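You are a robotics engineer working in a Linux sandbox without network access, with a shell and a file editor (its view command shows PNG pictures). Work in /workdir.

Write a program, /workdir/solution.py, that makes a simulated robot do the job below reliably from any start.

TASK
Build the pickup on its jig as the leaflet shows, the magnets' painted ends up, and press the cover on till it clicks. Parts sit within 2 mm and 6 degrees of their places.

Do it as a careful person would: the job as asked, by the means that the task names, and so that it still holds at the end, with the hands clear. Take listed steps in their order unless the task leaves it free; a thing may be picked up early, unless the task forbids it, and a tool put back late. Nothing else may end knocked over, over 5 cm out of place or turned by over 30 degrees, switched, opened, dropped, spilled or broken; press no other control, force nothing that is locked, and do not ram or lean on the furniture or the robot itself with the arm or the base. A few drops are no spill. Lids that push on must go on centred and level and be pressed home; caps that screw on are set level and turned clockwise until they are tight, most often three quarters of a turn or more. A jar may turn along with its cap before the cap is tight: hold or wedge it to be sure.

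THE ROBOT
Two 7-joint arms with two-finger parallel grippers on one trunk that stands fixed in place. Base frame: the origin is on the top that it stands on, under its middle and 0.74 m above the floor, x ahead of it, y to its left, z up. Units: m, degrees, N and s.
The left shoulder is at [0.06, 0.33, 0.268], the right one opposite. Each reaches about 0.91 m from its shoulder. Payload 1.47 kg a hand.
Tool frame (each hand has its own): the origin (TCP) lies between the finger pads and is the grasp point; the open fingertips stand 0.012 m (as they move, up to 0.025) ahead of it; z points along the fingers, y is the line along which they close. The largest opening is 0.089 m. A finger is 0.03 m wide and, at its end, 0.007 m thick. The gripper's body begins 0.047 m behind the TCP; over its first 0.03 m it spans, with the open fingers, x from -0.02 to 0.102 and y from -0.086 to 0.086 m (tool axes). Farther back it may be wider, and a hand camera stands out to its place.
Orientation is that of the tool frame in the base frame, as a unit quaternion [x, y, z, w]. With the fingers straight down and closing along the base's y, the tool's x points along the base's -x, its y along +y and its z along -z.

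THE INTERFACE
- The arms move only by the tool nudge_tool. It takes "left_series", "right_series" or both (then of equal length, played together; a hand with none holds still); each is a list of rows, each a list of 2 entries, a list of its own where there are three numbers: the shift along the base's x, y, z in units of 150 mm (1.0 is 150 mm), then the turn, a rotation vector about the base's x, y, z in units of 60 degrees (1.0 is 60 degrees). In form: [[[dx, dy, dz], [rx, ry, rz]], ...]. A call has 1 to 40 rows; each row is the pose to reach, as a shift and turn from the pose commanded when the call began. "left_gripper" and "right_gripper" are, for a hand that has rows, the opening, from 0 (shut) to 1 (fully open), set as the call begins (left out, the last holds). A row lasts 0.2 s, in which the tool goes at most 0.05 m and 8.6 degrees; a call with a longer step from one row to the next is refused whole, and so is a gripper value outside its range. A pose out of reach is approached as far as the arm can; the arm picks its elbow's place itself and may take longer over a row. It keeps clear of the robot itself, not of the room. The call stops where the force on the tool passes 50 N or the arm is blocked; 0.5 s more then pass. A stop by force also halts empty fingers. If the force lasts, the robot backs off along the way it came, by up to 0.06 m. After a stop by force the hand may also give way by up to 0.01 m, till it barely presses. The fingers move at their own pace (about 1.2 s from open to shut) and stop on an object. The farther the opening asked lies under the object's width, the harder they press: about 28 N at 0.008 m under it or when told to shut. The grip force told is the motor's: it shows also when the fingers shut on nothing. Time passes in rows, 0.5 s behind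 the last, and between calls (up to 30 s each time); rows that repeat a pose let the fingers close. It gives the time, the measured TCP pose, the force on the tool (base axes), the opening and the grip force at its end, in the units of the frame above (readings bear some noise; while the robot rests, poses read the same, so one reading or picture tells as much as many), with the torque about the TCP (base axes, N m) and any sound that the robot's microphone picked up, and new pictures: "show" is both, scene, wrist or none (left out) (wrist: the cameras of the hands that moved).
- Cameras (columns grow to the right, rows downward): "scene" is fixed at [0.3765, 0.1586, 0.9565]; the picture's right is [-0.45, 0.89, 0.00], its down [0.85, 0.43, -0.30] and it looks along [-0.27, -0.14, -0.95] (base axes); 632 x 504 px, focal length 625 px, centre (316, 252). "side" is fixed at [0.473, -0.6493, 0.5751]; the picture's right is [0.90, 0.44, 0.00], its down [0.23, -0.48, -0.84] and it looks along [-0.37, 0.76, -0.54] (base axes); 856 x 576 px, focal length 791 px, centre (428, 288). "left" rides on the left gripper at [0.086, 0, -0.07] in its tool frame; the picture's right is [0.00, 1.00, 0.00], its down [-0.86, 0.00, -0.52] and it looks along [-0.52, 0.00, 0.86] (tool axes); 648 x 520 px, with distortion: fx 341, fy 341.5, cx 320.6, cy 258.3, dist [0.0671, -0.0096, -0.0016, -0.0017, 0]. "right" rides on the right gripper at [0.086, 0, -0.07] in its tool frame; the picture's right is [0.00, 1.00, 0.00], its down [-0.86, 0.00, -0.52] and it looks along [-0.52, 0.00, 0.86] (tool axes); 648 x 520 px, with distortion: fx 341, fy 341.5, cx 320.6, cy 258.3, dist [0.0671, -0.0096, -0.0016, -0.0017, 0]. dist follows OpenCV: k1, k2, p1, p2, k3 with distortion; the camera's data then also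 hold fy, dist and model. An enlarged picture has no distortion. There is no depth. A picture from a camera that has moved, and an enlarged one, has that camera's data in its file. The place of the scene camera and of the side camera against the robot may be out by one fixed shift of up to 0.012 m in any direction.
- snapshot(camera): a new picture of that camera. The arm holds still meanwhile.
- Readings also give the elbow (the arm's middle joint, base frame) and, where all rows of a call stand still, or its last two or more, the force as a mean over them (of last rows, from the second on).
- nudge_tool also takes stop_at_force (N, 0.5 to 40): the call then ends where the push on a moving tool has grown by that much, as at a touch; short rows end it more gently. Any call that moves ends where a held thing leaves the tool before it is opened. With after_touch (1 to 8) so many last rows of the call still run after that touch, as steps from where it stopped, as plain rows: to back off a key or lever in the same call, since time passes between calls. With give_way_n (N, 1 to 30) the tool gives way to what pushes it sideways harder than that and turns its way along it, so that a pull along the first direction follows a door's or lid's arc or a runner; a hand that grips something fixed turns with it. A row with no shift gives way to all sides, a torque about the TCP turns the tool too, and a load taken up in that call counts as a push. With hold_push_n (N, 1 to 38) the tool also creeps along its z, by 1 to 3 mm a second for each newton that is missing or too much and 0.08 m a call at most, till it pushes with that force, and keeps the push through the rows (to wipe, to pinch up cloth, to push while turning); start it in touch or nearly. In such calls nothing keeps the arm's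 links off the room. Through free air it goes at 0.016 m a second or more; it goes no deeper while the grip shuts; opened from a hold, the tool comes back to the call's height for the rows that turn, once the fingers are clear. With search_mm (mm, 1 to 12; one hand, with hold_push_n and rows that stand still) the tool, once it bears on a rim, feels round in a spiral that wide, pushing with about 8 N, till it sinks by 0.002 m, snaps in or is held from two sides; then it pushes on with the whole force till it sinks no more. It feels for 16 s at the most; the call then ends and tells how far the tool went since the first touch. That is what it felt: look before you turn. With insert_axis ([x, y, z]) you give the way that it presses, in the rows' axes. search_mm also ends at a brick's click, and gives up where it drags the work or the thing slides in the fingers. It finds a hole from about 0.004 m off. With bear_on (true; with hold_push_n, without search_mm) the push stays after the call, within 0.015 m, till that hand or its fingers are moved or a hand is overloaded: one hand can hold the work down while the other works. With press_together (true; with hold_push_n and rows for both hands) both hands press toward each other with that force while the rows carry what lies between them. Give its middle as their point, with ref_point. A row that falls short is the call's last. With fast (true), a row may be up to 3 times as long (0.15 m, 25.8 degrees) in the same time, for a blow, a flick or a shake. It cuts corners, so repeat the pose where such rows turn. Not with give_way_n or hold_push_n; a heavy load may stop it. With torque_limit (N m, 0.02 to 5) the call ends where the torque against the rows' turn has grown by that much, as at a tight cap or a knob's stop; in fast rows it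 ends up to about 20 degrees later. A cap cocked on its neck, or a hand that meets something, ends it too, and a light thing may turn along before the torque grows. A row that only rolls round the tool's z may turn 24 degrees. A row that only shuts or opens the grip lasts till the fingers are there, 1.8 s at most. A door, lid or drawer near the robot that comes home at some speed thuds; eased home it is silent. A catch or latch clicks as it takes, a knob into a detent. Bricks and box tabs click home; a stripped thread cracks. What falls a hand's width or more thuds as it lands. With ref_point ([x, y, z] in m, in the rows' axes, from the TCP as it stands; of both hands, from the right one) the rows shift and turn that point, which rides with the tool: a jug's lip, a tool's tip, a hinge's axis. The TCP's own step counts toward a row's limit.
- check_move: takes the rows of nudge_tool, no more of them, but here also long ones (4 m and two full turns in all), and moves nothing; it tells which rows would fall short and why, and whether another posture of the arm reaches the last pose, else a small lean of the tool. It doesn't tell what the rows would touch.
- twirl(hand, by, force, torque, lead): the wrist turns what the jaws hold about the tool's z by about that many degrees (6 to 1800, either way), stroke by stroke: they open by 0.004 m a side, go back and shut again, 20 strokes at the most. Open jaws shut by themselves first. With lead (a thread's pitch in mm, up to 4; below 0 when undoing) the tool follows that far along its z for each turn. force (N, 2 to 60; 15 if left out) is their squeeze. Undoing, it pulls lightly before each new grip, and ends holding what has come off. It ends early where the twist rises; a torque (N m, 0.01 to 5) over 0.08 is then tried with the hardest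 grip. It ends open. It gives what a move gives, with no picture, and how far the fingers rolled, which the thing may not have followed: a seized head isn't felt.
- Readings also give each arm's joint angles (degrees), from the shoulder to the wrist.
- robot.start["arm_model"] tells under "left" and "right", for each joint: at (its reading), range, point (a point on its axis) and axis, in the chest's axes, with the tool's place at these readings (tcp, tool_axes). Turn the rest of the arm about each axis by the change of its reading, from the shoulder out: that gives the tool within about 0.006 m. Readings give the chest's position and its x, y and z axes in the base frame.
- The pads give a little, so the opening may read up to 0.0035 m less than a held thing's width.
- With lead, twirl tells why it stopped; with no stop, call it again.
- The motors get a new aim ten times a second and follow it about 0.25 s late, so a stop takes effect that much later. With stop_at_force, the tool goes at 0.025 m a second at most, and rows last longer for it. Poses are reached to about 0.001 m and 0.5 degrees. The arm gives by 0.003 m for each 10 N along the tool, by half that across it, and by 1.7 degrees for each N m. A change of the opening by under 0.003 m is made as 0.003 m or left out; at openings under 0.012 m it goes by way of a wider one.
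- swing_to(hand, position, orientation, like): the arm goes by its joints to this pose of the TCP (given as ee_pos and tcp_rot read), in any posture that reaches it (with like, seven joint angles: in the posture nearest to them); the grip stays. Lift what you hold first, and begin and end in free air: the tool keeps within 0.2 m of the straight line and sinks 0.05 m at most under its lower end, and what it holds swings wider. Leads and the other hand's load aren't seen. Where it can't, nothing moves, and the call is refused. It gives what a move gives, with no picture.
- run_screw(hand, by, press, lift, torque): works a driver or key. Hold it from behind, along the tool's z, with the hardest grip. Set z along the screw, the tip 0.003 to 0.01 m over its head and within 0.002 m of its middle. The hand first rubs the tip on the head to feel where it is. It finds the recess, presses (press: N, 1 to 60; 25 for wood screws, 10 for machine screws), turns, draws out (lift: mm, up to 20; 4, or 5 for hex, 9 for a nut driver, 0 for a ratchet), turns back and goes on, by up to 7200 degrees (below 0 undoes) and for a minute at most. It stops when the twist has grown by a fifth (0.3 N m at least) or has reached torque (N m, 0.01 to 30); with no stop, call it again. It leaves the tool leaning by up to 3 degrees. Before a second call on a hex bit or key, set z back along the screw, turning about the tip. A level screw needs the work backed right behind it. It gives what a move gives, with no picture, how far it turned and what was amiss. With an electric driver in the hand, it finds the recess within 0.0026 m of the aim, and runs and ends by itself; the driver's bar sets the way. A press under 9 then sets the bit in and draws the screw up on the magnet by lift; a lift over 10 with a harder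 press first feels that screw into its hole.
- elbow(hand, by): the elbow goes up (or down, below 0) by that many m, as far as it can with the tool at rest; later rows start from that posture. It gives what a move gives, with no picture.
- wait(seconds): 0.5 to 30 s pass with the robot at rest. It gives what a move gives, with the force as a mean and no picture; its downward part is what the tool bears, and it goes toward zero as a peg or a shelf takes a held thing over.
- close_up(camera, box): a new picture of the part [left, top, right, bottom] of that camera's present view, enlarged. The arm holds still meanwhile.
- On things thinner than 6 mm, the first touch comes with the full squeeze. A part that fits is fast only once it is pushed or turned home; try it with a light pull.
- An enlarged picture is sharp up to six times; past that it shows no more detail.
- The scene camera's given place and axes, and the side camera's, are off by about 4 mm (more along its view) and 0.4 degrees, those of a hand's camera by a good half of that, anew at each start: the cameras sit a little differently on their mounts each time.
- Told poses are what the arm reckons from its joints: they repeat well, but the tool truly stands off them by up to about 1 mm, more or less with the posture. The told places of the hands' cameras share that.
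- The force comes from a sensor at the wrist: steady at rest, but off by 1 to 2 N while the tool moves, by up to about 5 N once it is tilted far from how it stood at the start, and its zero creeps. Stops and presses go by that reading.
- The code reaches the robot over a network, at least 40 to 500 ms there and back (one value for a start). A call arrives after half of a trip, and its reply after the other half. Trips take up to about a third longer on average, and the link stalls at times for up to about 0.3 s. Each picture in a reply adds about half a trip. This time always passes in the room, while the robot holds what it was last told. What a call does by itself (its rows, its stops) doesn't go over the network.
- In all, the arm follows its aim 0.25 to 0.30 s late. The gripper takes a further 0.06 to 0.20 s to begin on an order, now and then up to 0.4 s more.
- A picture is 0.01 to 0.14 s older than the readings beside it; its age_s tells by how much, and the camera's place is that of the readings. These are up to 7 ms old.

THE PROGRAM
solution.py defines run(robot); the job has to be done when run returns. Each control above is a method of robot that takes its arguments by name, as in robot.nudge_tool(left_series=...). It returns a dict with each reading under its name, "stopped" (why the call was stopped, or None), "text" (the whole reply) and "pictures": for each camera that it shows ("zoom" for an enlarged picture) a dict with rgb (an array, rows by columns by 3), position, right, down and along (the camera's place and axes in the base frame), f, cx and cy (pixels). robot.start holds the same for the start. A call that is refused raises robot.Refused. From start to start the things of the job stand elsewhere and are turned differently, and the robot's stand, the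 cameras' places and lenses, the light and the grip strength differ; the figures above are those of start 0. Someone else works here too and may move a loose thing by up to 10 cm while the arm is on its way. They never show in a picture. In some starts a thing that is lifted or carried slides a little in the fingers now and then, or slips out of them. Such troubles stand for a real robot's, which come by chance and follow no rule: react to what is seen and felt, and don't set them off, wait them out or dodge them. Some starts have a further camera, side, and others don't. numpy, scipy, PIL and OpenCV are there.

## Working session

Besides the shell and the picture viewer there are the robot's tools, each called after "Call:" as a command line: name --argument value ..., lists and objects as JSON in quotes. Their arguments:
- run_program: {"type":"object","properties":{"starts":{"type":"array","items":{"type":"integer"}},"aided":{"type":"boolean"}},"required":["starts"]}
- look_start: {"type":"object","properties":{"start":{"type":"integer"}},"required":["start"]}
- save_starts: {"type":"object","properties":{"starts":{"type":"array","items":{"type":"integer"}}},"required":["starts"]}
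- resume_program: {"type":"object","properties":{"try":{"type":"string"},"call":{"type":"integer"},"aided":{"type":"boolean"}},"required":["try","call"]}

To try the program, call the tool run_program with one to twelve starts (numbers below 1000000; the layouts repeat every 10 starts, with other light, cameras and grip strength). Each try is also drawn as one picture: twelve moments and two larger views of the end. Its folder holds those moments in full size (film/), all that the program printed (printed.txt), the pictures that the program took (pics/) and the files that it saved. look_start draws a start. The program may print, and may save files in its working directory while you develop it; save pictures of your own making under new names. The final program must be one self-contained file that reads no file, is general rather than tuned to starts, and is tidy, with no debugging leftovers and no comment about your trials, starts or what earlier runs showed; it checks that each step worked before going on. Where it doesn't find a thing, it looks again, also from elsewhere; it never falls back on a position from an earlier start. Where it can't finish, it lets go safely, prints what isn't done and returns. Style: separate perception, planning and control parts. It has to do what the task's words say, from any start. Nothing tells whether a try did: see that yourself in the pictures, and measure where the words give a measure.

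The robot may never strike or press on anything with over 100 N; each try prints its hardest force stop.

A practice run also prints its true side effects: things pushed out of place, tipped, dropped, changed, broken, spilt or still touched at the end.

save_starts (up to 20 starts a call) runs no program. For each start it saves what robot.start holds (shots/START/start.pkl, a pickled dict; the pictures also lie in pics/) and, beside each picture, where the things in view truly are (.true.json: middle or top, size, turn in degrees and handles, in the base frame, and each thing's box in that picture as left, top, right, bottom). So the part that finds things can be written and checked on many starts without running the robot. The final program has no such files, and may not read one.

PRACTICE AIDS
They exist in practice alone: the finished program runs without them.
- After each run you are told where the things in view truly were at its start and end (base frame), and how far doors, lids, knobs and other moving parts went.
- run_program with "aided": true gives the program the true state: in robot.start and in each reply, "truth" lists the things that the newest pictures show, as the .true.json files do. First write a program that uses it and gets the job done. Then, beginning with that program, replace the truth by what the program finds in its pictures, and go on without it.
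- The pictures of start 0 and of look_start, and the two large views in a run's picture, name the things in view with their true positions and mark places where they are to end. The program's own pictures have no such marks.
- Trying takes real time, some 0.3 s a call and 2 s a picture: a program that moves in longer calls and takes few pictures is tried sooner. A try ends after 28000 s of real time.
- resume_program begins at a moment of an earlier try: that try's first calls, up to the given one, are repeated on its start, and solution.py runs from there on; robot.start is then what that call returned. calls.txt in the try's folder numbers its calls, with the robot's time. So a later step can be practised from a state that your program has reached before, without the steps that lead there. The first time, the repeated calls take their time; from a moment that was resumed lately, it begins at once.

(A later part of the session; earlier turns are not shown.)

```bash
cd /workdir && cat src/a_geometry.py src/b_models.py
```

```text
"""Builds a single-coil pickup on its jig: base plate, bobbin, six pole magnets, cover.

Lengths are in millimetres and angles in degrees; poses are 4 x 4 matrices in the base frame.
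The parts of this file: geometry, models of the things, perception, planning, control, the job.
"""
import heapq
import itertools
from dataclasses import dataclass, field, replace
from functools import cache

import cv2
import numpy as np
from scipy.spatial.transform import Rotation

HANDS = ("left", "right")
UP = np.array([0.0, 0.0, 1.0])


class Trouble(Exception):
    """A step did not work out; the job may look again and try once more."""


class Impasse(Exception):
    """The job cannot go on."""


class Refusal(Trouble):
    """The robot would not make a move, and has not moved."""


# ======================================================================================
# Geometry
# ======================================================================================

def unit(v):
    v = np.asarray(v, float)
    return v / np.maximum(np.linalg.norm(v, axis=-1, keepdims=True), 1e-12)


def spin(axis, degrees):
    """Rotation matrices about the x, y or z axis, for one angle or an array of them."""
    a = np.radians(degrees)
    k = "xyz".index(axis)
    i, j = (k + 1) % 3, (k + 2) % 3
    R = np.zeros(np.shape(a) + (3, 3))
    R[..., k, k] = 1.0
    R[..., i, i] = R[..., j, j] = np.cos(a)
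    R[..., j, i] = np.sin(a)
    R[..., i, j] = -np.sin(a)
    return R


def rigid(position=(0, 0, 0), R=None):
    T = np.eye(4)
    T[:3, 3] = position
    if R is not None:
        T[:3, :3] = R
    return T


def flat(x, y, z, yaw):
    return rigid((x, y, z), spin("z", yaw))


def inverse(T):
    return rigid(-T[:3, :3].T @ T[:3, 3], T[:3, :3].T)


def carried(T, points):
    return np.asarray(points, float) @ T[:3, :3].T + T[:3, 3]


def shifted(T, shift):
    return rigid(T[:3, 3] + shift, T[:3, :3])


def raised(T, height):
    return shifted(T, UP * height)


def twist(v):
    """The pose for six numbers: a shift and a rotation vector."""
    return rigid(v[:3], Rotation.from_rotvec(v[3:], degrees=True).as_matrix())


def untwist(T):
    return np.r_[T[:3, 3], Rotation.from_matrix(T[:3, :3]).as_rotvec(degrees=True)]


def gap(A, B):
    """Shift and rotation vector, in base axes, that take pose A to pose B."""
    return np.r_[B[:3, 3] - A[:3, 3], untwist(rigid(R=B[:3, :3] @ A[:3, :3].T))[3:]]


def angle_between(a, b):
    return float(np.degrees(np.arccos(np.clip(unit(a) @ unit(b), -1, 1))))


def heading(v):
    return float(np.degrees(np.arctan2(v[1], v[0])))


def level_direction(degrees):
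    return spin("z", degrees)[:, 0]


def wrapped(degrees):
    return (degrees + 180.0) % 360.0 - 180.0


def axes_from(z, x_hint):
    """Rotation with that z axis and its x axis as near to the hint as can be."""
    z = unit(z)
    y = unit(np.cross(z, x_hint))
    return np.column_stack([np.cross(y, z), y, z])


def fingers_down(yaw, lean=0.0):
    """Tool rotation with the camera towards yaw; a positive lean takes the wrist that way too."""
    return axes_from(-UP, level_direction(yaw)) @ spin("y", -lean)


def rectangle(length, width, x=0.0, y=0.0):
    return np.array([[-1, -1], [1, -1], [1, 1], [-1, 1]]) * [length / 2, width / 2] + [x, y]


def circle(radius, x=0.0, y=0.0, corners=16):
    return radius * spin("z", np.arange(corners) * 360 / corners)[:, :2, 0] + [x, y]


def rounded(length, width, radius):
    """Outline of a rectangle with round corners."""
    arcs = [centre + radius * spin("z", start + np.linspace(4, 86, 5))[:, :2, 0]
            for centre, start in zip(rectangle(length - 2 * radius, width - 2 * radius), (180, 270, 0, 90))]
    return np.vstack(arcs)


def wall_normals(outline):
    sides = np.roll(outline, -1, 0) - outline
    return unit(sides[:, ::-1] * [1, -1])


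class Solid:
    """A convex prism: an anticlockwise outline, from one height to another in a frame of its own."""

    def __init__(self, outline, low, high, pose=np.eye(4)):
        self.outline, self.low, self.high, self.pose = outline, low, high, pose
        self.normals = wall_normals(outline)
        self.offsets = (self.normals * outline).sum(1)

    @property
    def top(self):
        return self.pose[2, 3] + self.high

    def placed(self, T):
        return Solid(self.outline, self.low, self.high, T @ self.pose)

    def distance(self, points):
        p = carried(inverse(self.pose), points)
        aside = (p[..., :2] @ self.normals.T - self.offsets).max(-1)
        above = np.maximum(p[..., 2] - self.high, self.low - p[..., 2])
        return np.hypot(np.maximum(aside, 0), np.maximum(above, 0)) + np.minimum(np.maximum(aside, above), 0)

    def hides(self, points, eye, grown=-0.3):
        """Which points have this solid between themselves and the eye."""
        planes = np.vstack([np.c_[self.normals, np.zeros(len(self.normals))], UP, -UP]) @ self.pose[:3, :3].T
        room = np.r_[self.offsets, self.high, -self.low] + grown - (points - self.pose[:3, 3]) @ planes.T
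        rate = (eye - points) @ planes.T
        crossing = room / np.where(np.abs(rate) < 1e-9, 1e-9, rate)
        return np.where(rate < 0, crossing, 0).max(-1) < np.where(rate >= 0, crossing, 1).min(-1)


# ======================================================================================
# Models: what the things look like and how they can be held
# ======================================================================================

# Directions in log-colour space in which a thing differs from what lies round it.
ANY, BRIGHT, DARK = np.zeros(3), unit([1, 1, 1]), unit([-1, -1, -1])
BLUE, RED, WOOD = unit([-1, 0, 1]), unit([1, -1, 0]), unit([1, 0, -1])
COPPER = np.array([RED, BRIGHT])  # either, as it may catch the light


def edge_samples(points, tangents, left_faces, right_faces, tone):
    """Rows of (point, tangent, normals of the two faces that meet there, tone, other tone).

    A sample shows where just one of its faces looks at the camera.
    """
    return np.stack(np.broadcast_arrays(points, tangents, left_faces, right_faces, *np.broadcast_to(tone, (2, 3))), 1)


def rim(outline, z, tone, spacing, kind="top"):
    """Samples round an outline: the skyline of a 'top', the near side of a 'foot', or 'all' of it."""
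    sides = np.roll(outline, -1, 0) - outline
    lengths = np.linalg.norm(sides, axis=1)
    ends, count = np.cumsum(lengths), int(lengths.sum() / spacing)
    way = (np.arange(count) + 0.5) * ends[-1] / count
    i = np.searchsorted(ends, way)
    points = outline[i] + sides[i] * (1 - (ends[i] - way) / lengths[i])[:, None]
    tangents = np.c_[unit(sides[i]), np.zeros(count)]
    wall = np.cross(tangents, UP)
    faces = {"top": (UP, wall), "foot": (wall, -UP), "all": (UP, -UP)}[kind]
    return edge_samples(np.c_[points, np.full(count, z)], tangents, *faces, tone)


def flanks(outline, heights, tone):
    """Samples on the upright edges of a prism."""
    walls = np.c_[wall_normals(outline), np.zeros(len(outline))]
    return np.vstack([edge_samples(np.c_[outline, np.full(len(outline), z)], UP, np.roll(walls, 1, 0), walls, tone)
                      for z in heights])


def hole(radius, x, z, tone, spacing=1.2, kind="top"):
    return rim(circle(radius, x, corners=32)[::-1], z, tone, spacing, kind)


def moved_edges(edges, T):
    moved = edges.copy()
    moved[:, :4] = edges[:, :4] @ T[:3, :3].T
    moved[:, 0] += T[:3, 3]
    return moved


def tip_reach(opening):
    """How far the fingertips stand ahead of the TCP."""
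    return np.sqrt(55.0 ** 2 - (opening / 2 - 9) ** 2) - 30


@dataclass(eq=False)
class Grasp:
    tool: np.ndarray  # the tool's pose in the thing's frame
    width: float  # between the fingers
    cost: float
    sink: float = 0.0  # how much deeper the fingertips may go, to touch what the thing lies on

    @property
    def jaws(self):
        """The openings of the fingers while they hold the thing and while they go round it."""
        return self.width, self.width + (7 if self.width < 10 else 10)


def grasp(point, width, R, offset=0.0, inset=0.0, cost=0.0, sink=0.0):
    """The grasp that brings a point of the thing to a spot of the pads, offset from their middle, inset from their end."""
    return Grasp(rigid(point - R @ [offset, 0, tip_reach(width) - inset], R), width, cost, sink)


def leaning_cost(lean):
    return (0.8 if lean > 0 else 0.4) * abs(lean) + 0.08 * max(abs(lean) - 30, 0) ** 2


def bar_grasps(width, y, levels, aside):
    """Grasps across a long part, at its middle or some way aside, with the fingertips at one of the levels."""
    return [grasp(np.array([x, y, level]), width, fingers_down(facing, lean), 9 * np.sign(lean),
                  cost=8 * rank + 1.5 * leaning_cost(lean) + 16 * (x != 0))
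            for rank, level in enumerate(levels) for x in (0, -aside, aside)
            for facing in (0, 180) for lean in (0, -12, 12, -24, 24, -36, -45)]


def end_grasps(length, level):
    """Grasps on a long part from end to end."""
    return [grasp(UP * level, length, fingers_down(facing, lean), 9 * np.sign(lean), cost=60 + 1.5 * leaning_cost(lean))
            for facing in (90, -90) for lean in (0, -12, 12, -24, 24, -36)]


def pin_grasps(width, top):
    """Grasps on the top of a standing pin."""
    upright = [(7, 0, offset, cost) for offset, cost in ((0, 0), (-8, 5), (8, 5), (-12, 14), (12, 14))]
    leaning = [(depth, lean, offset * np.sign(lean), cost + leaning_cost(lean)) for lean in (-15, 15, -27, 27, -40, -50)
               for depth, offset, cost in ((7, 11, 5), (7, 14, 22), (6, 3, 18), (4, 12, 45))]
    return [grasp(UP * (top - depth), width, fingers_down(0, lean), offset, cost=cost)
            for depth, lean, offset, cost in upright + leaning]


def lying_grasps(width, top):
    """Grasps on a pin that lies with its x axis down: across its top end, or end to end, which only serves to move it."""
    across = grasp(UP * (top - 3.5), width, fingers_down(0, -90), -11.5, 2.6, sink=5)
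    return [across] + [grasp(UP * top / 2, top, fingers_down(0, -90) @ spin("z", turn + skew), offset, 2.6, 30 + abs(skew), 5)
                       for turn in (90, -90) for skew in (0, -10, 10, -20, 20) for offset in (0, -8, 8, -11, 11)]


@dataclass(eq=False)
class Shape:
    """A kind of thing. Its frame has x along its length, z up and its origin in its foot."""
    name: str
    tone: np.ndarray
    level: float  # the height of its plainest edges
    solids: list
    edges: np.ndarray
    turns: tuple = (0,)  # turns about z that leave it looking the same
    grasps: list = field(default_factory=list)
    lying_grasps: list = field(default_factory=list)
    proof: float = 0.55  # the support that tells it from look-alikes

    @property
    def height(self):
        return max(solid.high for solid in self.solids)


@dataclass(eq=False)
class Thing:
    shape: Shape
    pose: np.ndarray
    support: float = 1.0  # the share of its edges in sight that the pictures bore out
    sight: float = 1.0  # the share of its edges that were in sight

    @property
    def merit(self):
        return self.support * np.sqrt(self.sight)

    @property
    def solids(self):
        return [solid.placed(self.pose) for solid in self.shape.solids]

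    @property
    def middle(self):
        return carried(self.pose, UP * self.shape.height / 2)

    @property
    def cap(self):
        return carried(self.pose, UP * self.shape.level)

    @property
    def tilt(self):
        return angle_between(self.pose[:3, 2], UP)

    @property
    def lies(self):
        return self.tilt > 45

    @property
    def corners(self):
        return carried(self.pose, [(x, y, z) for solid in self.shape.solids for x, y in solid.outline
                                   for z in (solid.low, solid.high)])

    @property
    def way_out(self):
        """The shift that takes fingers that are round it clear of it."""
        return 34 * UP if self.lies else 22 * self.pose[:3, 2]

    def grasps(self):
        """Yields (tool pose, grasp) for all ways of taking it."""
        if self.lies:
            yield from ((self.pose @ g.tool, g) for g in self.shape.lying_grasps)
        else:
            yield from ((self.pose @ flat(0, 0, 0, turn) @ g.tool, g) for g in self.shape.grasps for turn in self.shape.turns)


PIN_X, PIN_TOP, POLE_X, POLE_RADIUS = 39.0, 38.0, (np.arange(6) - 2.5) * 10.45, 3.1
PEDESTAL_TOP, PLATE_THICKNESS, BOBBIN_HEIGHT, COVER_SEAT = 27.4, 1.6, 15.0, 31.3
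FLANGE = np.array([[20, -19], [44, -5], [44, 5], [36, 11], [-36, 11], [-44, 5], [-44, -5], [-20, -19]], float)


def jig_shape():
    base, pedestal = rectangle(130, 80), rectangle(87.6, 16.5, y=-1.5)
    solids = [Solid(base, 0, 17.8), Solid(pedestal, 17.8, PEDESTAL_TOP)]
    edges = [rim(base, 17.6, BLUE, 4), rim(base, 0, BLUE, 4, "foot"), rim(rectangle(128.4, 79.6), 17.6, BRIGHT, 4, "foot"),
             rim(pedestal, PEDESTAL_TOP, ANY, 3), rim(pedestal, PEDESTAL_TOP - 0.2, BRIGHT, 3, "foot")]
    for s in (-1, 1):
        post, pin = circle(2, 17 * s, 14.6), circle(1.5, PIN_X * s)
        solids += [Solid(post, 17.8, 30.8), Solid(pin, PEDESTAL_TOP, PIN_TOP - 2)]
        edges += [rim(circle(1.55, 17 * s, 14.6), 30.6, WOOD, 0.6), flanks(post, np.linspace(21, 30, 8), WOOD),
                  flanks(pin, np.linspace(31, 35, 4), ANY)]
    return Shape("jig", BLUE, 17.6, solids, np.vstack(edges))


def plate_shape():
    top = PLATE_THICKNESS
    edges = [rim(FLANGE, top, COPPER, 1.5), rim(FLANGE, 0, COPPER, 1.5, "foot")]
    edges += [hole(1.9, PIN_X * s, top, COPPER, 0.8) for s in (-1, 1)]
    flush = [grasp(np.array([x, -4, 0.5]), 30.0, fingers_down(facing), cost=150, sink=5) for x in (0, -7, 7) for facing in (0, 180)]
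    return Shape("base plate", COPPER, top, [Solid(FLANGE, 0, top)], np.vstack(edges),
                 grasps=bar_grasps(30.0, -4, [-1.5], 7) + flush, proof=0.8)


def bobbin_shape():
    top = rounded(67, 16, 7.99)
    edges = [rim(FLANGE, 2, DARK, 1.5), rim(FLANGE, 0, DARK, 1.5, "foot"), rim(top, BOBBIN_HEIGHT, DARK, 2.5)]
    edges += [hole(3.3, x, BOBBIN_HEIGHT, BRIGHT, kind="all") for x in POLE_X]
    edges += [hole(1.9, PIN_X * s, 2, ANY, 0.8) for s in (-1, 1)]
    return Shape("bobbin", DARK, 2.0, [Solid(FLANGE, 0, 2), Solid(top, 2, BOBBIN_HEIGHT)], np.vstack(edges),
                 grasps=bar_grasps(16.0, 0, [7, 10], 14) + end_grasps(67.0, 10.5))


def cover_shape():
    body = rounded(71.5, 20, 8)
    ears = np.array([[42.5, -4], [44, -2.5], [44, 2.5], [42.5, 4], [35, 5], [-35, 5], [-42.5, 4], [-44, 2.5],
                     [-44, -2.5], [-42.5, -4], [-35, -5], [35, -5]], float)
    edges = [rim(body, 13.3, BRIGHT, 2), rim(body, 0, BRIGHT, 2.5, "foot"), rim(ears, 1.5, BRIGHT, 1.2)]
    edges += [hole(3.45, x, 14, BRIGHT, 0.8) for x in POLE_X] + [hole(1.9, PIN_X * s, 1.5, BRIGHT, 0.8) for s in (-1, 1)]
    return Shape("cover", BRIGHT, 14.0, [Solid(body, 0, 14), Solid(ears, 0, 1.5)], np.vstack(edges), (0, 180),
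                 bar_grasps(19.7, 0, [6, 9.7], 14) + end_grasps(71.3, 8.5), proof=0.75)


def magnet_shape(name, tone, length):
    body, cap = circle(POLE_RADIUS, corners=32), circle(POLE_RADIUS + 0.05, corners=32)
    edges = [rim(body, length - 0.45, tone, 0.6), rim(cap, length - 3.25, tone, 0.6, "foot"),
             flanks(cap, np.linspace(length - 3.0, length - 0.8, 5), tone),
             flanks(body, np.arange(1, length - 4, 1.0), ANY), rim(body, 0.2, ANY, 0.9, "foot")]
    return Shape(name, tone, length - 1.4, [Solid(circle(POLE_RADIUS, corners=12), 0, length)], np.vstack(edges),
                 tuple(range(0, 360, 15)), pin_grasps(6.3, length), lying_grasps(6.3, length))


def slab_shape(name, length, width, height, holes=(), grasps=()):
    outline = rounded(length, width, 4)
    edges = [rim(outline, height - 0.5, WOOD, 3), rim(outline, 0, WOOD, 3, "foot")]
    edges += [hole(3.6, x, height, BRIGHT, 2) for x in holes]
    return Shape(name, WOOD, height, [Solid(outline, 0, height)], np.vstack(edges), (0, 180), list(grasps))


JIG, PLATE, BOBBIN, COVER = jig_shape(), plate_shape(), bobbin_shape(), cover_shape()
RED_MAGNET, BLUE_MAGNET = magnet_shape("red magnet", RED, 22.0), magnet_shape("blue magnet", BLUE, 19.0)
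MAGNETS = (RED_MAGNET, BLUE_MAGNET)
RACK_HOLES, RACK_FLOOR = (np.arange(6) - 2.5) * 24, 10.0
RACK = slab_shape("rack", 160, 50, 17, RACK_HOLES, bar_grasps(50.0, 0, [7], 60))
BOARD = slab_shape("board", 120, 190, 9)


def touches(shape):
    """Ways of pressing on the middle of a part with the fingertips; on the cover they straddle the magnets."""
    opening = 10.0 if shape is COVER else 0.0
    turns, sides = (shape.turns, (0, -4, 4)) if shape in MAGNETS else ((0, 180), (0,))
    return [grasp(UP * shape.height + side * level_direction(turn + 90), opening, fingers_down(turn, lean), 15 * np.sign(lean),
                  cost=abs(side) + 30 * (lean != 0) + leaning_cost(lean))
            for turn in turns for side in sides for lean in (0, -12, 12, -24, 24, -36)]


def leaflet_shape():
    """The leaflet leans back, towards +y, from its foot line."""
    back = rigid(R=spin("x", 54))
    face = rectangle(420, 328, y=164)
    stand = Solid(np.array([[0, 0], [200, 0], [193, 265]], float), -212, 212, rigid(R=spin("z", 90) @ spin("x", 90)))
    edges = moved_edges(rim(face, 0, BRIGHT, 5, "all"), back)
    return Shape("leaflet", BRIGHT, 2.0, [stand], edges[edges[:, 0, 2] < 120])


LEAFLET = leaflet_shape()


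def finger_shape(opening):
    """The two fingers in the tool frame, with the lines that bound them as the hand's camera sees them."""
    w, tip = opening / 2, tip_reach(opening)
    lines = [((16, 7, -14), (16, 7, -4)), ((14.8, 6.4, -1.2), (14.8, 2.7, -1.2)), ((11, 0, -2.3), (-11, 0, -2.3)),
             ((-13.8, 0, -6), (-13.8, 0, -30)), ((8.5, 13.8, -28), (8.5, 13.8, -13)), ((7, 13.1, -10.8), (7, 9.5, -10.8))]
    solids, edges = [], []
    for s in (-1, 1):
        solids += [Solid(rectangle(31, 7, y=s * (w + 3.5)), tip - 46, tip),
                   Solid(rectangle(17, 7, y=s * (w + 10.5)), tip - 46, tip - 9),
                   Solid(rectangle(40, 40, y=s * (w + 24)), tip - 90, tip - 36)]
        for line in lines:
            start, end = ((np.array(line) + [0, w, tip]) * [1, s, 1])[::-s]
            edges.append(edge_samples(np.linspace(start, end, 12), unit(end - start), UP, -UP, DARK))
    return Shape("fingers", DARK, tip, solids, np.vstack(edges))


@dataclass(eq=False)
class Step:
    """A part and its seat in the jig's frame. Lifts are heights of the part above its seat."""
    name: str
    shape: Shape
    seat: np.ndarray
    mouth: float  # the lift at which it meets what it goes on or into
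    caught: float  # under this lift it is surely on or in
    aim: float  # the lift down to which the hand takes it


BOBBIN_SEAT = PEDESTAL_TOP + PLATE_THICKNESS
POLES = [(2, RED_MAGNET), (3, RED_MAGNET), (1, BLUE_MAGNET), (4, BLUE_MAGNET), (0, BLUE_MAGNET), (5, BLUE_MAGNET)]
STEPS = [Step("base plate", PLATE, flat(0, 0, PEDESTAL_TOP, 0), PIN_TOP - PEDESTAL_TOP, 7.0, -0.5),
         Step("bobbin", BOBBIN, flat(0, 0, BOBBIN_SEAT, 0), PIN_TOP - BOBBIN_SEAT, 4.0, -0.5),
         *[Step(f"{shape.name} in hole {i + 1}", shape, flat(POLE_X[i], 0, BOBBIN_SEAT, 0), BOBBIN_HEIGHT, 10.5, 7.0)
           for i, shape in POLES],
         Step("cover", COVER, flat(0, 0, COVER_SEAT, 0), BOBBIN_SEAT + RED_MAGNET.height - COVER_SEAT, 4.0, 0.0)]


@cache
def assembly_shape(count, unproven):
    """The jig with the parts of the first so many steps on it; so many more may be there and hide them."""
    solids = JIG.solids + [solid.placed(step.seat) for step in STEPS[:count + unproven] for solid in step.shape.solids]
    edges = [JIG.edges] + [moved_edges(step.shape.edges, step.seat) for step in STEPS[:count]]
    return replace(JIG, solids=solids, edges=np.vstack(edges))
```

```bash
cd /workdir && cat src/d_arm.py src/e_plan.py
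```

```text
# ======================================================================================
# Planning: the robot's shape and reach
# ======================================================================================

def beads(start, end, radius, spacing=28.0):
    """Spheres (x, y, z, radius) strung from one point to another."""
    count = int(np.ceil(np.linalg.norm(np.subtract(end, start)) / spacing)) + 1
    return np.c_[np.linspace(start, end, count), np.full(count, float(radius))]


@cache
def hand_spheres(opening):
    """The gripper without its fingertips, with the camera, in the tool frame."""
    w = opening / 2
    parts = [beads((0, 0, -150), (0, 0, -120), 40), beads((40, 0, -112), (88, 0, -82), 11, 15),
             beads((99, -4, -78), (99, 4, -78), 21), beads((-42, -13, -107), (-42, 13, -107), 17),
             beads((-42, -13, -92), (-42, 13, -92), 17)]
    for s in (-1, 1):
        parts += [beads((0, 20 * s, -110), (0, 26 * s, -72), 31),
                  beads((0, 48 * s, -66), (0, (w + 24) * s, tip_reach(opening) - 58), 17, 18),
                  beads((0, (w + 9) * s, tip_reach(opening) - 42), (0, (w + 4) * s, tip_reach(opening) - 28), 12, 14)]
    return np.vstack(parts)


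@cache
def guard_spheres(opening):
    """The room that the robot's control keeps between a hand and the arms' columns, in the tool frame."""
    jaws = [[(0, s * (44 + 0.3 * opening), -49, 35), (0, s * (1 + 0.45 * opening), 9, 40)] for s in (-1, 1)]
    return np.array([(99, 0, -75, 30), (-28, 0, -83, 52), *jaws[0], *jaws[1]])


LOAD_SPHERE = np.array([0.0, 0, 10, 45])


class Arm:
    """Kinematics of one arm. Postures are arrays of seven joint angles, singly or in stacks."""

    UPPER = np.array([52.5, 0.0, 293.0])
    FORE = np.array([-77.5, 0.0, 342.5])
    WRIST_TO_TCP = np.array([-76.0, 0.0, 246.8])
    FLIP = np.diag([-1.0, -1.0, 1.0])
    LINKS = ((0, (0, 0, -240), (0, 0, -20), 46), (1, (0, -5, 0), (0, 30, 0), 51),
             (2, (0, 78, 0), (0, 74, 107), 49), (2, (0, 45, 122), (0, 0, 132), 47), (2, (0, 0, 160), (0, 0, 200), 45),
             (3, (15, 0, 230), (52, 0, 293), 47), (4, (0, -72, 0), (-70, -72, 95), 46),
             (4, (-77, -40, 110), (-77, 0, 100), 45), (4, (-77, 0, 130), (-77, 0, 190), 43),
             (5, (0, -20, -130), (0, -58, -90), 38), (5, (0, -60, -60), (0, -50, 0), 40),
             (6, (0, 25, 0), (-76, 0, 0), 44), (6, (-76, 0, 25), (-76, 0, 80), 41))
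    COLUMN = np.array([(16, 0, 63, 47), (-22, -11, 64, 60), (-2, -7, 136, 53), (0, -7, 200, 53), (0, -7, 260, 53)])

    def __init__(self, start, hand):
        model = start["arm_model"][hand]
        chest = np.array(start["chest axes"]).T
        self.shoulder = 1000 * (chest @ model["point"][0] + start["chest position"])
        self.side = float(np.sign(model["axis"][0][2]))
        self.signs = np.array([self.side, 1.0] * 3 + [self.side])
        self.limits = np.array(model["range"])
        strings = [(link, beads(a, b, r) * [1, self.side, 1, 1]) for link, a, b, r in self.LINKS]
        self.link_of = np.concatenate([np.full(len(s), link) for link, s in strings])
        self.link_spheres = np.vstack([s for _, s in strings])
        self.column = self.COLUMN * [1, -np.sign(self.shoulder[1]), 1, 1] + np.r_[self.shoulder[:2], 0, 0]

    def frames(self, postures):
        """Rotations and origins of the foot, the six links and the tool."""
        q = np.atleast_2d(postures) * self.signs
        R = [np.tile(np.eye(3), (len(q), 1, 1))]
        for i, axis in enumerate("zyzyzyz"):
            R.append(R[-1] @ spin(axis, q[:, i]))
        R[7] = R[7] @ self.FLIP
        shoulder = np.tile(self.shoulder, (len(q), 1))
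        elbow = shoulder + R[3] @ self.UPPER
        wrist = elbow + R[4] @ self.FORE
        origins = [shoulder] * 4 + [elbow, wrist, wrist, wrist + R[6] @ self.WRIST_TO_TCP]
        return np.stack(R, 1), np.stack(origins, 1)

    def tool(self, posture):
        R, origins = self.frames(posture)
        return rigid(origins[0, 7], R[0, 7])

    def on_tool(self, postures, points):
        R, origins = self.frames(postures)
        return origins[:, 7, None] + points @ R[:, 7].transpose(0, 2, 1)

    def spheres(self, postures, opening, loaded=False):
        """Centres, radii and link numbers of the spheres that enclose the arm, the hand (7) and, if asked, its load."""
        hand = np.vstack([hand_spheres(opening)] + [LOAD_SPHERE] * loaded)
        local = np.vstack([self.link_spheres, hand])
        link = np.r_[self.link_of, np.full(len(hand), 7)]
        R, origins = self.frames(postures)
        return origins[:, link] + np.einsum("nsij,sj->nsi", R[:, link], local[:, :3]), local[:, 3], link

    def margin(self, postures):
        """How far the nearest joint is from the end of its range."""
        return np.minimum(postures - self.limits[:, 0], self.limits[:, 1] - postures).min(-1)

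    def postures(self, T, step=4.0):
        """All postures within range that reach a tool pose, for evenly spaced angles of the last joint."""
        q7 = np.arange(self.limits[6, 0] + 1, self.limits[6, 1], step)
        R6 = T[:3, :3] @ self.FLIP @ spin("z", -q7)
        reach = T[:3, 3] - R6 @ self.WRIST_TO_TCP - self.shoulder
        a, b = np.linalg.norm(self.UPPER), np.linalg.norm(self.FORE)
        cosine = ((reach ** 2).sum(1) - a * a - b * b) / (2 * a * b)
        q4 = angle_between(self.UPPER, self.FORE) + np.degrees(np.arccos(np.clip(cosine, -1, 1)))
        in_forearm = spin("y", -q4) @ self.UPPER + self.FORE
        pitch_axis = R6[:, :, 1]
        across = reach - (reach * pitch_axis).sum(1, keepdims=True) * pitch_axis
        share = in_forearm[:, 2] / np.maximum(np.linalg.norm(across, axis=1), 1e-9)
        ok = (np.abs(cosine) < 1) & (np.abs(share) < 1)
        found = []
        for wrist_way, shoulder_way in itertools.product((1, -1), repeat=2):
            rest = wrist_way * np.sqrt(np.maximum(1 - share ** 2, 0))
            z = share[:, None] * unit(across) + rest[:, None] * np.cross(pitch_axis, unit(across))
            x = unit((reach - in_forearm[:, 2:] * z) * np.sign(in_forearm[:, :1]))
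            R4 = np.stack([x, np.cross(z, x), z], 2)
            S, W, s = R4 @ spin("y", -q4), R4.transpose(0, 2, 1) @ R6, shoulder_way
            angles = np.degrees([np.arctan2(s * S[:, 1, 2], s * S[:, 0, 2]), s * np.arccos(np.clip(S[:, 2, 2], -1, 1)),
                                 np.arctan2(s * S[:, 2, 1], -s * S[:, 2, 0]), np.radians(q4),
                                 np.arctan2(-W[:, 0, 1], W[:, 1, 1]), np.arctan2(-W[:, 2, 0], W[:, 2, 2]),
                                 np.radians(q7)])
            found.append(angles.T[ok] * self.signs)
        found = np.vstack(found)
        return found[self.margin(found) > 0]

    def follow(self, posture, T):
        """The posture that the arm drifts into on a straight move to a tool pose, or None if it cannot."""
        q = np.array(posture, float)
        for _ in range(60):
            R, origins = (a[0] for a in self.frames(q))
            error = gap(rigid(origins[7], R[7]), T)
            size = max(np.linalg.norm(error[:3]) / 15, np.linalg.norm(error[3:]) / 6)
            if size < 0.01:
                return q
            axes = np.array([R[i + 1][:, 1 if i % 2 else 2] for i in range(7)]) * self.signs[:, None]
            J = np.vstack([np.radians(np.cross(axes, origins[7] - origins[1:])).T, axes.T])
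            q = q + J.T @ np.linalg.solve(J @ J.T + 1e-3 * np.eye(6), error / max(size, 1))
            if self.margin(q) < 0:
                return None
        return None


# ======================================================================================
# Planning: which hand takes a thing, how, in which posture and by which way
# ======================================================================================

TRUNK = [Solid(circle(46), 0, 92), Solid(rectangle(186, 50, x=-22), 92, 112),
         Solid(circle(20), 0, 700, rigid((-15, 0, 110), spin("y", -14)))]
# What the cameras don't look at stays out of bounds: the room beyond the bench, and the neighbours' places.
OUT_OF_BOUNDS = [Solid(rectangle(400, 3000, x=x), 0, 2000) for x in (-460, 810)]
OUT_OF_BOUNDS += [Solid(rectangle(3000, 800, y=y), 0, 300) for y in (-1060, 1060)]
OUT_OF_BOUNDS += [Solid(rectangle(3000, 400, y=y), 0, 2000) for y in (-1080, 1080)]
UNSEEN_ROWS = [Solid(rectangle(600, 3000, x=x), 0, 280) for x in (-400, 620)]  # where tall things may stand
PARKED = np.array([90.0, -30, 0, 40, 0, 110, 0])
DETOUR_COST = 1000.0  # of a grasp that only serves to set a part down somewhere else
CARRY_FLOOR = 56.0  # no part of a travelling hand or its load comes lower


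def back_row(jig, leaflet):
    """Whatever may stand along the back of the table: from the leaflet's middle on, or nearer if that was not seen."""
    return [Solid(rectangle(3000, 600, y=300 + (350 if leaflet else 165)), 0, 300, jig.pose)]


def other_hand(hand):
    return HANDS[1 - HANDS.index(hand)]


@cache
def finger_points(width, opening):
    """Points that fill the room that the fingertips take up as they close from an opening to a width."""
    across = np.linspace(width / 2, opening / 2 + 7, 4)
    blades = list(itertools.product(np.linspace(-15, 15, 11), across, (0, -6, -12, -19, -26)))
    bosses = list(itertools.product((-8, -3, 3, 8), [opening / 2 + 13], (-8, -14, -20, -26)))
    points = np.array(blades + bosses) + [0, 0, tip_reach(width)]
    return np.vstack([points, points * [1, -1, 1]])


def shortfall(value, wanted):
    return np.maximum(wanted - value, 0)


def spheres_apart(centres, radii, other_centres, other_radii):
    """The least gap between two sets of spheres, for each of a stack."""
    squares = ((centres ** 2).sum(2)[:, :, None] + (other_centres ** 2).sum(2)[:, None]
               - 2 * centres @ other_centres.transpose(0, 2, 1))
    return (np.sqrt(np.maximum(squares, 0)) - radii[:, None] - other_radii).min((1, 2))


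def between(start, goal, step):
    """Postures on the straight way from one to another."""
    return np.linspace(start, goal, int(np.abs(goal - start).max() / step) + 2)


@dataclass(eq=False)
class Option:
    """A pose in which a hand could do a piece of work, and the shift that takes it clear of the work."""
    hand: str
    tool: np.ndarray
    cost: float
    jaws: tuple = (40.0, 40.0)  # the openings between which the fingers move there
    way_out: tuple = (0, 0, 0)
    thing: Thing = None
    grasp: Grasp = None
    posture: np.ndarray = None  # the arm's, while it hovers above

    @property
    def close(self):
        return shifted(self.tool, self.way_out)

    @property
    def hover(self):
        return hovering(self.close)


def viewpoints(centre, distance, yaws, mounts):
    """Options for looking at a point past the fingers, the more nearly from above the better."""
    options = []
    for hand, yaw, lean in itertools.product(HANDS, yaws, (-16, -34, 2, -48)):
        R = fingers_down(yaw, lean)
        eye = centre - distance * R @ spin("y", -16) @ UP
        options.append(Option(hand, rigid(eye - R @ mounts[hand][:3, 3], R), 1.5 * abs(lean + 16)))
    return options


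def hovering(tool):
    """The pose above a tool pose at which the hand is free to travel."""
    spheres = np.vstack([hand_spheres(40.0), LOAD_SPHERE])
    return raised(tool, max(CARRY_FLOOR + 10 - (carried(tool, spheres[:, :3])[:, 2] - spheres[:, 3]).min(), 0))


class Planner:
    """Ranks poses and postures by their distance from the robot itself, its limits and the room, and finds ways."""

    def __init__(self, start):
        self.arms = {hand: Arm(start, hand) for hand in HANDS}
        self.columns = np.vstack([arm.column for arm in self.arms.values()])
        self.chance = np.random.default_rng(0)
        self.shunned = []  # options that came to nothing
        self.refused = {hand: [] for hand in HANDS}  # postures by which the robot would not go

    def keep_off(self, centres, radii):
        """How far each of a stack of sets of spheres is from the arms' columns."""
        return spheres_apart(centres, radii, self.columns[None, :, :3], self.columns[:, 3])

    def hand_cost(self, tool, jaws, room):
        """The cost of a tool pose's nearness to things; infinite if the hand would touch one."""
        tips, spheres = carried(tool, finger_points(*jaws)), hand_spheres(jaws[1])
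        centres, radii = carried(tool, spheres[:, :3]), spheres[:, 3]
        guard = guard_spheres(jaws[1])
        keep_off = self.keep_off(carried(tool, guard[None, :, :3]), guard[:, 3])[0]
        if keep_off < 3 or tips[:, 2].min() < 0.2:
            return np.inf
        finger_room, hand_room = 99.0, (centres[:, 2] - radii).min()
        for solid in room + TRUNK:
            distance = solid.distance(tool[:3, 3])
            if distance < 70:
                finger_room = min(finger_room, solid.distance(tips).min())
            if distance < 200:
                hand_room = min(hand_room, (solid.distance(centres) - radii).min())
            if finger_room < 0.2 or hand_room < 0:
                return np.inf
        return 1.5 * shortfall(finger_room, 5) ** 2 + 2 * shortfall(hand_room, 15) + 0.4 * shortfall(keep_off, 15) ** 2

    def robot_room(self, hand, centres, radii, link, idle):
        """How near each of a stack of arms comes to itself, to the other arm in the posture idle, and to the trunk."""
        own = np.min([spheres_apart(centres[:, link == k], radii[link == k], centres[:, link <= k - 3], radii[link <= k - 3])
                      for k in (5, 6, 7)], 0)
        centres, radii = centres[:, link >= 3], radii[link >= 3]
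        other = spheres_apart(centres, radii, *self.arms[other_hand(hand)].spheres(idle, 40.0)[:2])
        trunk = np.min([(solid.distance(centres) - radii).min(1) for solid in TRUNK], 0)
        return np.column_stack([own, other, trunk])

    def posture_costs(self, hand, postures, opening, room):
        arm = self.arms[hand]
        centres, radii, link = arm.spheres(postures, opening)
        robot = self.robot_room(hand, centres, radii, link, PARKED).min(1)
        centres, radii = centres[:, (link >= 2) & (link < 7)], radii[(link >= 2) & (link < 7)]
        lowest = (centres[..., 2] - radii).min(1)
        clear = np.min([lowest] + [(solid.distance(centres) - radii).min(1) for solid in room if solid.high > lowest.min() - 50], 0)
        margin, elbow, wrist = arm.margin(postures), postures[:, 3], np.abs(postures[:, 5])
        costs = (0.03 * shortfall(robot, 50) ** 2 + 0.03 * shortfall(clear, 50) ** 2 + 0.1 * shortfall(margin, 25) ** 2
                 + 0.05 * shortfall(elbow, 65) ** 2 + 0.05 * shortfall(wrist, 25) ** 2
                 + 0.04 * np.abs(postures[:, [2, 4]]).sum(1))
        return np.where((robot > 3) & (clear > 8) & (margin > 3) & (elbow > 32), costs, np.inf)

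    def ranked(self, options, now, room):
        """Yields the options that the robot can take up, each with a posture, the cheaper ones first.

        now: the present posture of each arm; a long way from there counts against an option.
        """
        order, unknown = itertools.count(), 16  # what is put on an option's cost till its posture is known
        queue = [(option.cost + unknown, next(order), False, option) for option in options]
        heapq.heapify(queue)
        while queue:
            _, _, is_clear, option = heapq.heappop(queue)
            if option.posture is not None:
                yield from filter(None, [self.confirmed(option, room)])
            elif not is_clear:
                cost = option.cost + self.hand_cost(option.tool, option.jaws, room) + 40 * self.failures_like(option)
                if np.isfinite(cost):
                    heapq.heappush(queue, (cost + unknown, next(order), True, replace(option, cost=cost)))
            else:
                for cost, posture in self.best_postures(option, now[option.hand], room):
                    heapq.heappush(queue, (cost, next(order), True, replace(option, cost=cost, posture=posture)))

    def confirmed(self, option, room):
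        """An option with the posture in which the arm hovers above it; None if it can't go straight down from there."""
        poses = option.tool, option.hover
        postures = [self.arms[option.hand].follow(option.posture, pose) for pose in poses]
        if any(posture is None for posture in postures):
            return None
        cost = (sum(self.hand_cost(pose, option.jaws, room) for pose in poses)
                + self.posture_costs(option.hand, np.array(postures), option.jaws[1], room).sum())
        return replace(option, posture=postures[1]) if np.isfinite(cost) else None

    def failures_like(self, option):
        gaps = [gap(failed.tool, option.tool) for failed in self.shunned if failed.hand == option.hand]
        return sum(np.linalg.norm(way[:3]) < 25 and np.linalg.norm(way[3:]) < 20 for way in gaps)

    def best_postures(self, option, now, room):
        """Yields (cost, posture) for a few unlike postures that reach an option's pose."""
        postures = self.arms[option.hand].postures(option.tool, 6.0)
        if len(postures):
            way = np.abs(postures - now)
            costs = option.cost + 0.015 * way.sum(1) + 12 * (way.max(1) > 35)
            costs += self.posture_costs(option.hand, postures, option.jaws[1], room)
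            costs += sum(80 * (np.abs(postures - failed.posture).max(1) < 30) for failed in self.shunned if failed.hand == option.hand)
            for _ in range(3):
                best = costs.argmin()
                if np.isfinite(costs[best]):
                    yield costs[best], postures[best]
                costs[np.abs(postures - postures[best]).max(1) < 40] = np.inf

    def resting_places(self, thing, room):
        """Yields (pose, cost) for places to set a thing down: where it was, and on the bare table near there."""
        x, y, _ = thing.pose[:3, 3]
        level = thing.pose if thing.lies else flat(x, y, 0, heading(thing.pose[:3, 0]))
        level = raised(level, -Thing(thing.shape, level).corners[:, 2].min())
        yield thing.pose, 150
        for distance, direction in itertools.product((30, 50, 75), range(0, 360, 30)):
            pose = shifted(level, distance * level_direction(direction))
            corners = Thing(thing.shape, pose).corners
            free = min(self.keep_off(corners[None], np.full(len(corners), 70.0))[0],
                       *(solid.distance(corners).min() - 80 * (solid in TRUNK) for solid in room + TRUNK))
            if free > 3:
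                yield pose, distance / 5 + 3 * shortfall(free, 30)

    def leeway(self, hand, postures, opening, room, idle):
        """For each posture: the room to the robot's own parts, to each tall thing, and to the floor of travel."""
        centres, radii, link = self.arms[hand].spheres(postures, opening, loaded=True)
        moving, guard = link >= 2, guard_spheres(opening)
        return np.column_stack([self.robot_room(hand, centres, radii, link, idle),
                                self.keep_off(self.arms[hand].on_tool(postures, guard[:, :3]), guard[:, 3]),
                                *[(solid.distance(centres[:, moving]) - radii[moving]).min(1) for solid in room if solid.high > 60],
                                (centres[:, moving, 2] - radii[moving]).min(1) - CARRY_FLOOR])

    def route(self, hand, start, goal, opening, room, idle, berth):
        """Postures that lead from one to another by straight joint moves with a wide berth, or None."""
        ends = self.leeway(hand, np.array([start, goal]), opening, room, idle).min(0)
        wanted = np.minimum(ends - 2, berth * np.r_[25, 100, 35, np.full(len(ends) - 4, 25), 0])

        def clear_share(a, b):
            postures = between(a, b, 2.5)
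            clear = (self.leeway(hand, postures, opening, room, idle) >= wanted).all(1)
            for refused in self.refused[hand]:
                clear &= np.abs(postures - refused).max(1) >= min(15, 0.7 * np.abs([start, goal] - refused).max(1).min())
            return 1.0 if clear.all() else max(clear.argmin() - 1, 0) / len(clear)

        path = [start, goal] if clear_share(start, goal) == 1 else self.explore(hand, start, goal, clear_share)
        if path is None:
            return None
        route = [start]
        while len(path) > 1:
            farthest = next(k for k in range(len(path) - 1, 0, -1) if k == 1 or clear_share(path[0], path[k]) == 1)
            route.append(path[farthest])
            path = path[farthest:]
        return [leg for a, b in zip(route, route[1:]) for leg in self.legs(hand, a, b)]

    def explore(self, hand, start, goal, clear_share):
        """Grows a tree of clear moves from either end until the two meet."""
        limits = self.arms[hand].limits + [8, -8]
        trees = [[[start]], [[goal]]]

        def grow(tree, towards):
            branch = min(tree, key=lambda path: np.abs(path[-1] - towards)[:6].sum())
            share = clear_share(branch[-1], towards)
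            tree.append(branch + [branch[-1] + share * (towards - branch[-1])])
            return tree[-1], share == 1

        for turn in range(300):
            centre = start + self.chance.random() * (goal - start)
            sample = np.clip(centre + self.chance.normal(0, 20 + turn / 4, 7), *limits.T)
            ours, _ = grow(trees[turn % 2], sample)
            theirs, met = grow(trees[1 - turn % 2], ours[-1])
            if met:
                return (ours + theirs[-2::-1])[::-1 if turn % 2 else 1]
        return None

    def legs(self, hand, start, goal):
        """A joint move cut into pieces, in each of which the tool keeps near a straight line."""
        for count in range(1, 9):
            postures = np.linspace(start, goal, 2 * count + 1)
            points = self.arms[hand].frames(postures)[1][:, 7]
            bulge = np.linalg.norm(points[1::2] - (points[:-1:2] + points[2::2]) / 2, axis=1)
            if bulge.max() < 60 and np.abs(goal - start)[:6].max() < 90 * count:
                break
        return list(postures[2::2])
```

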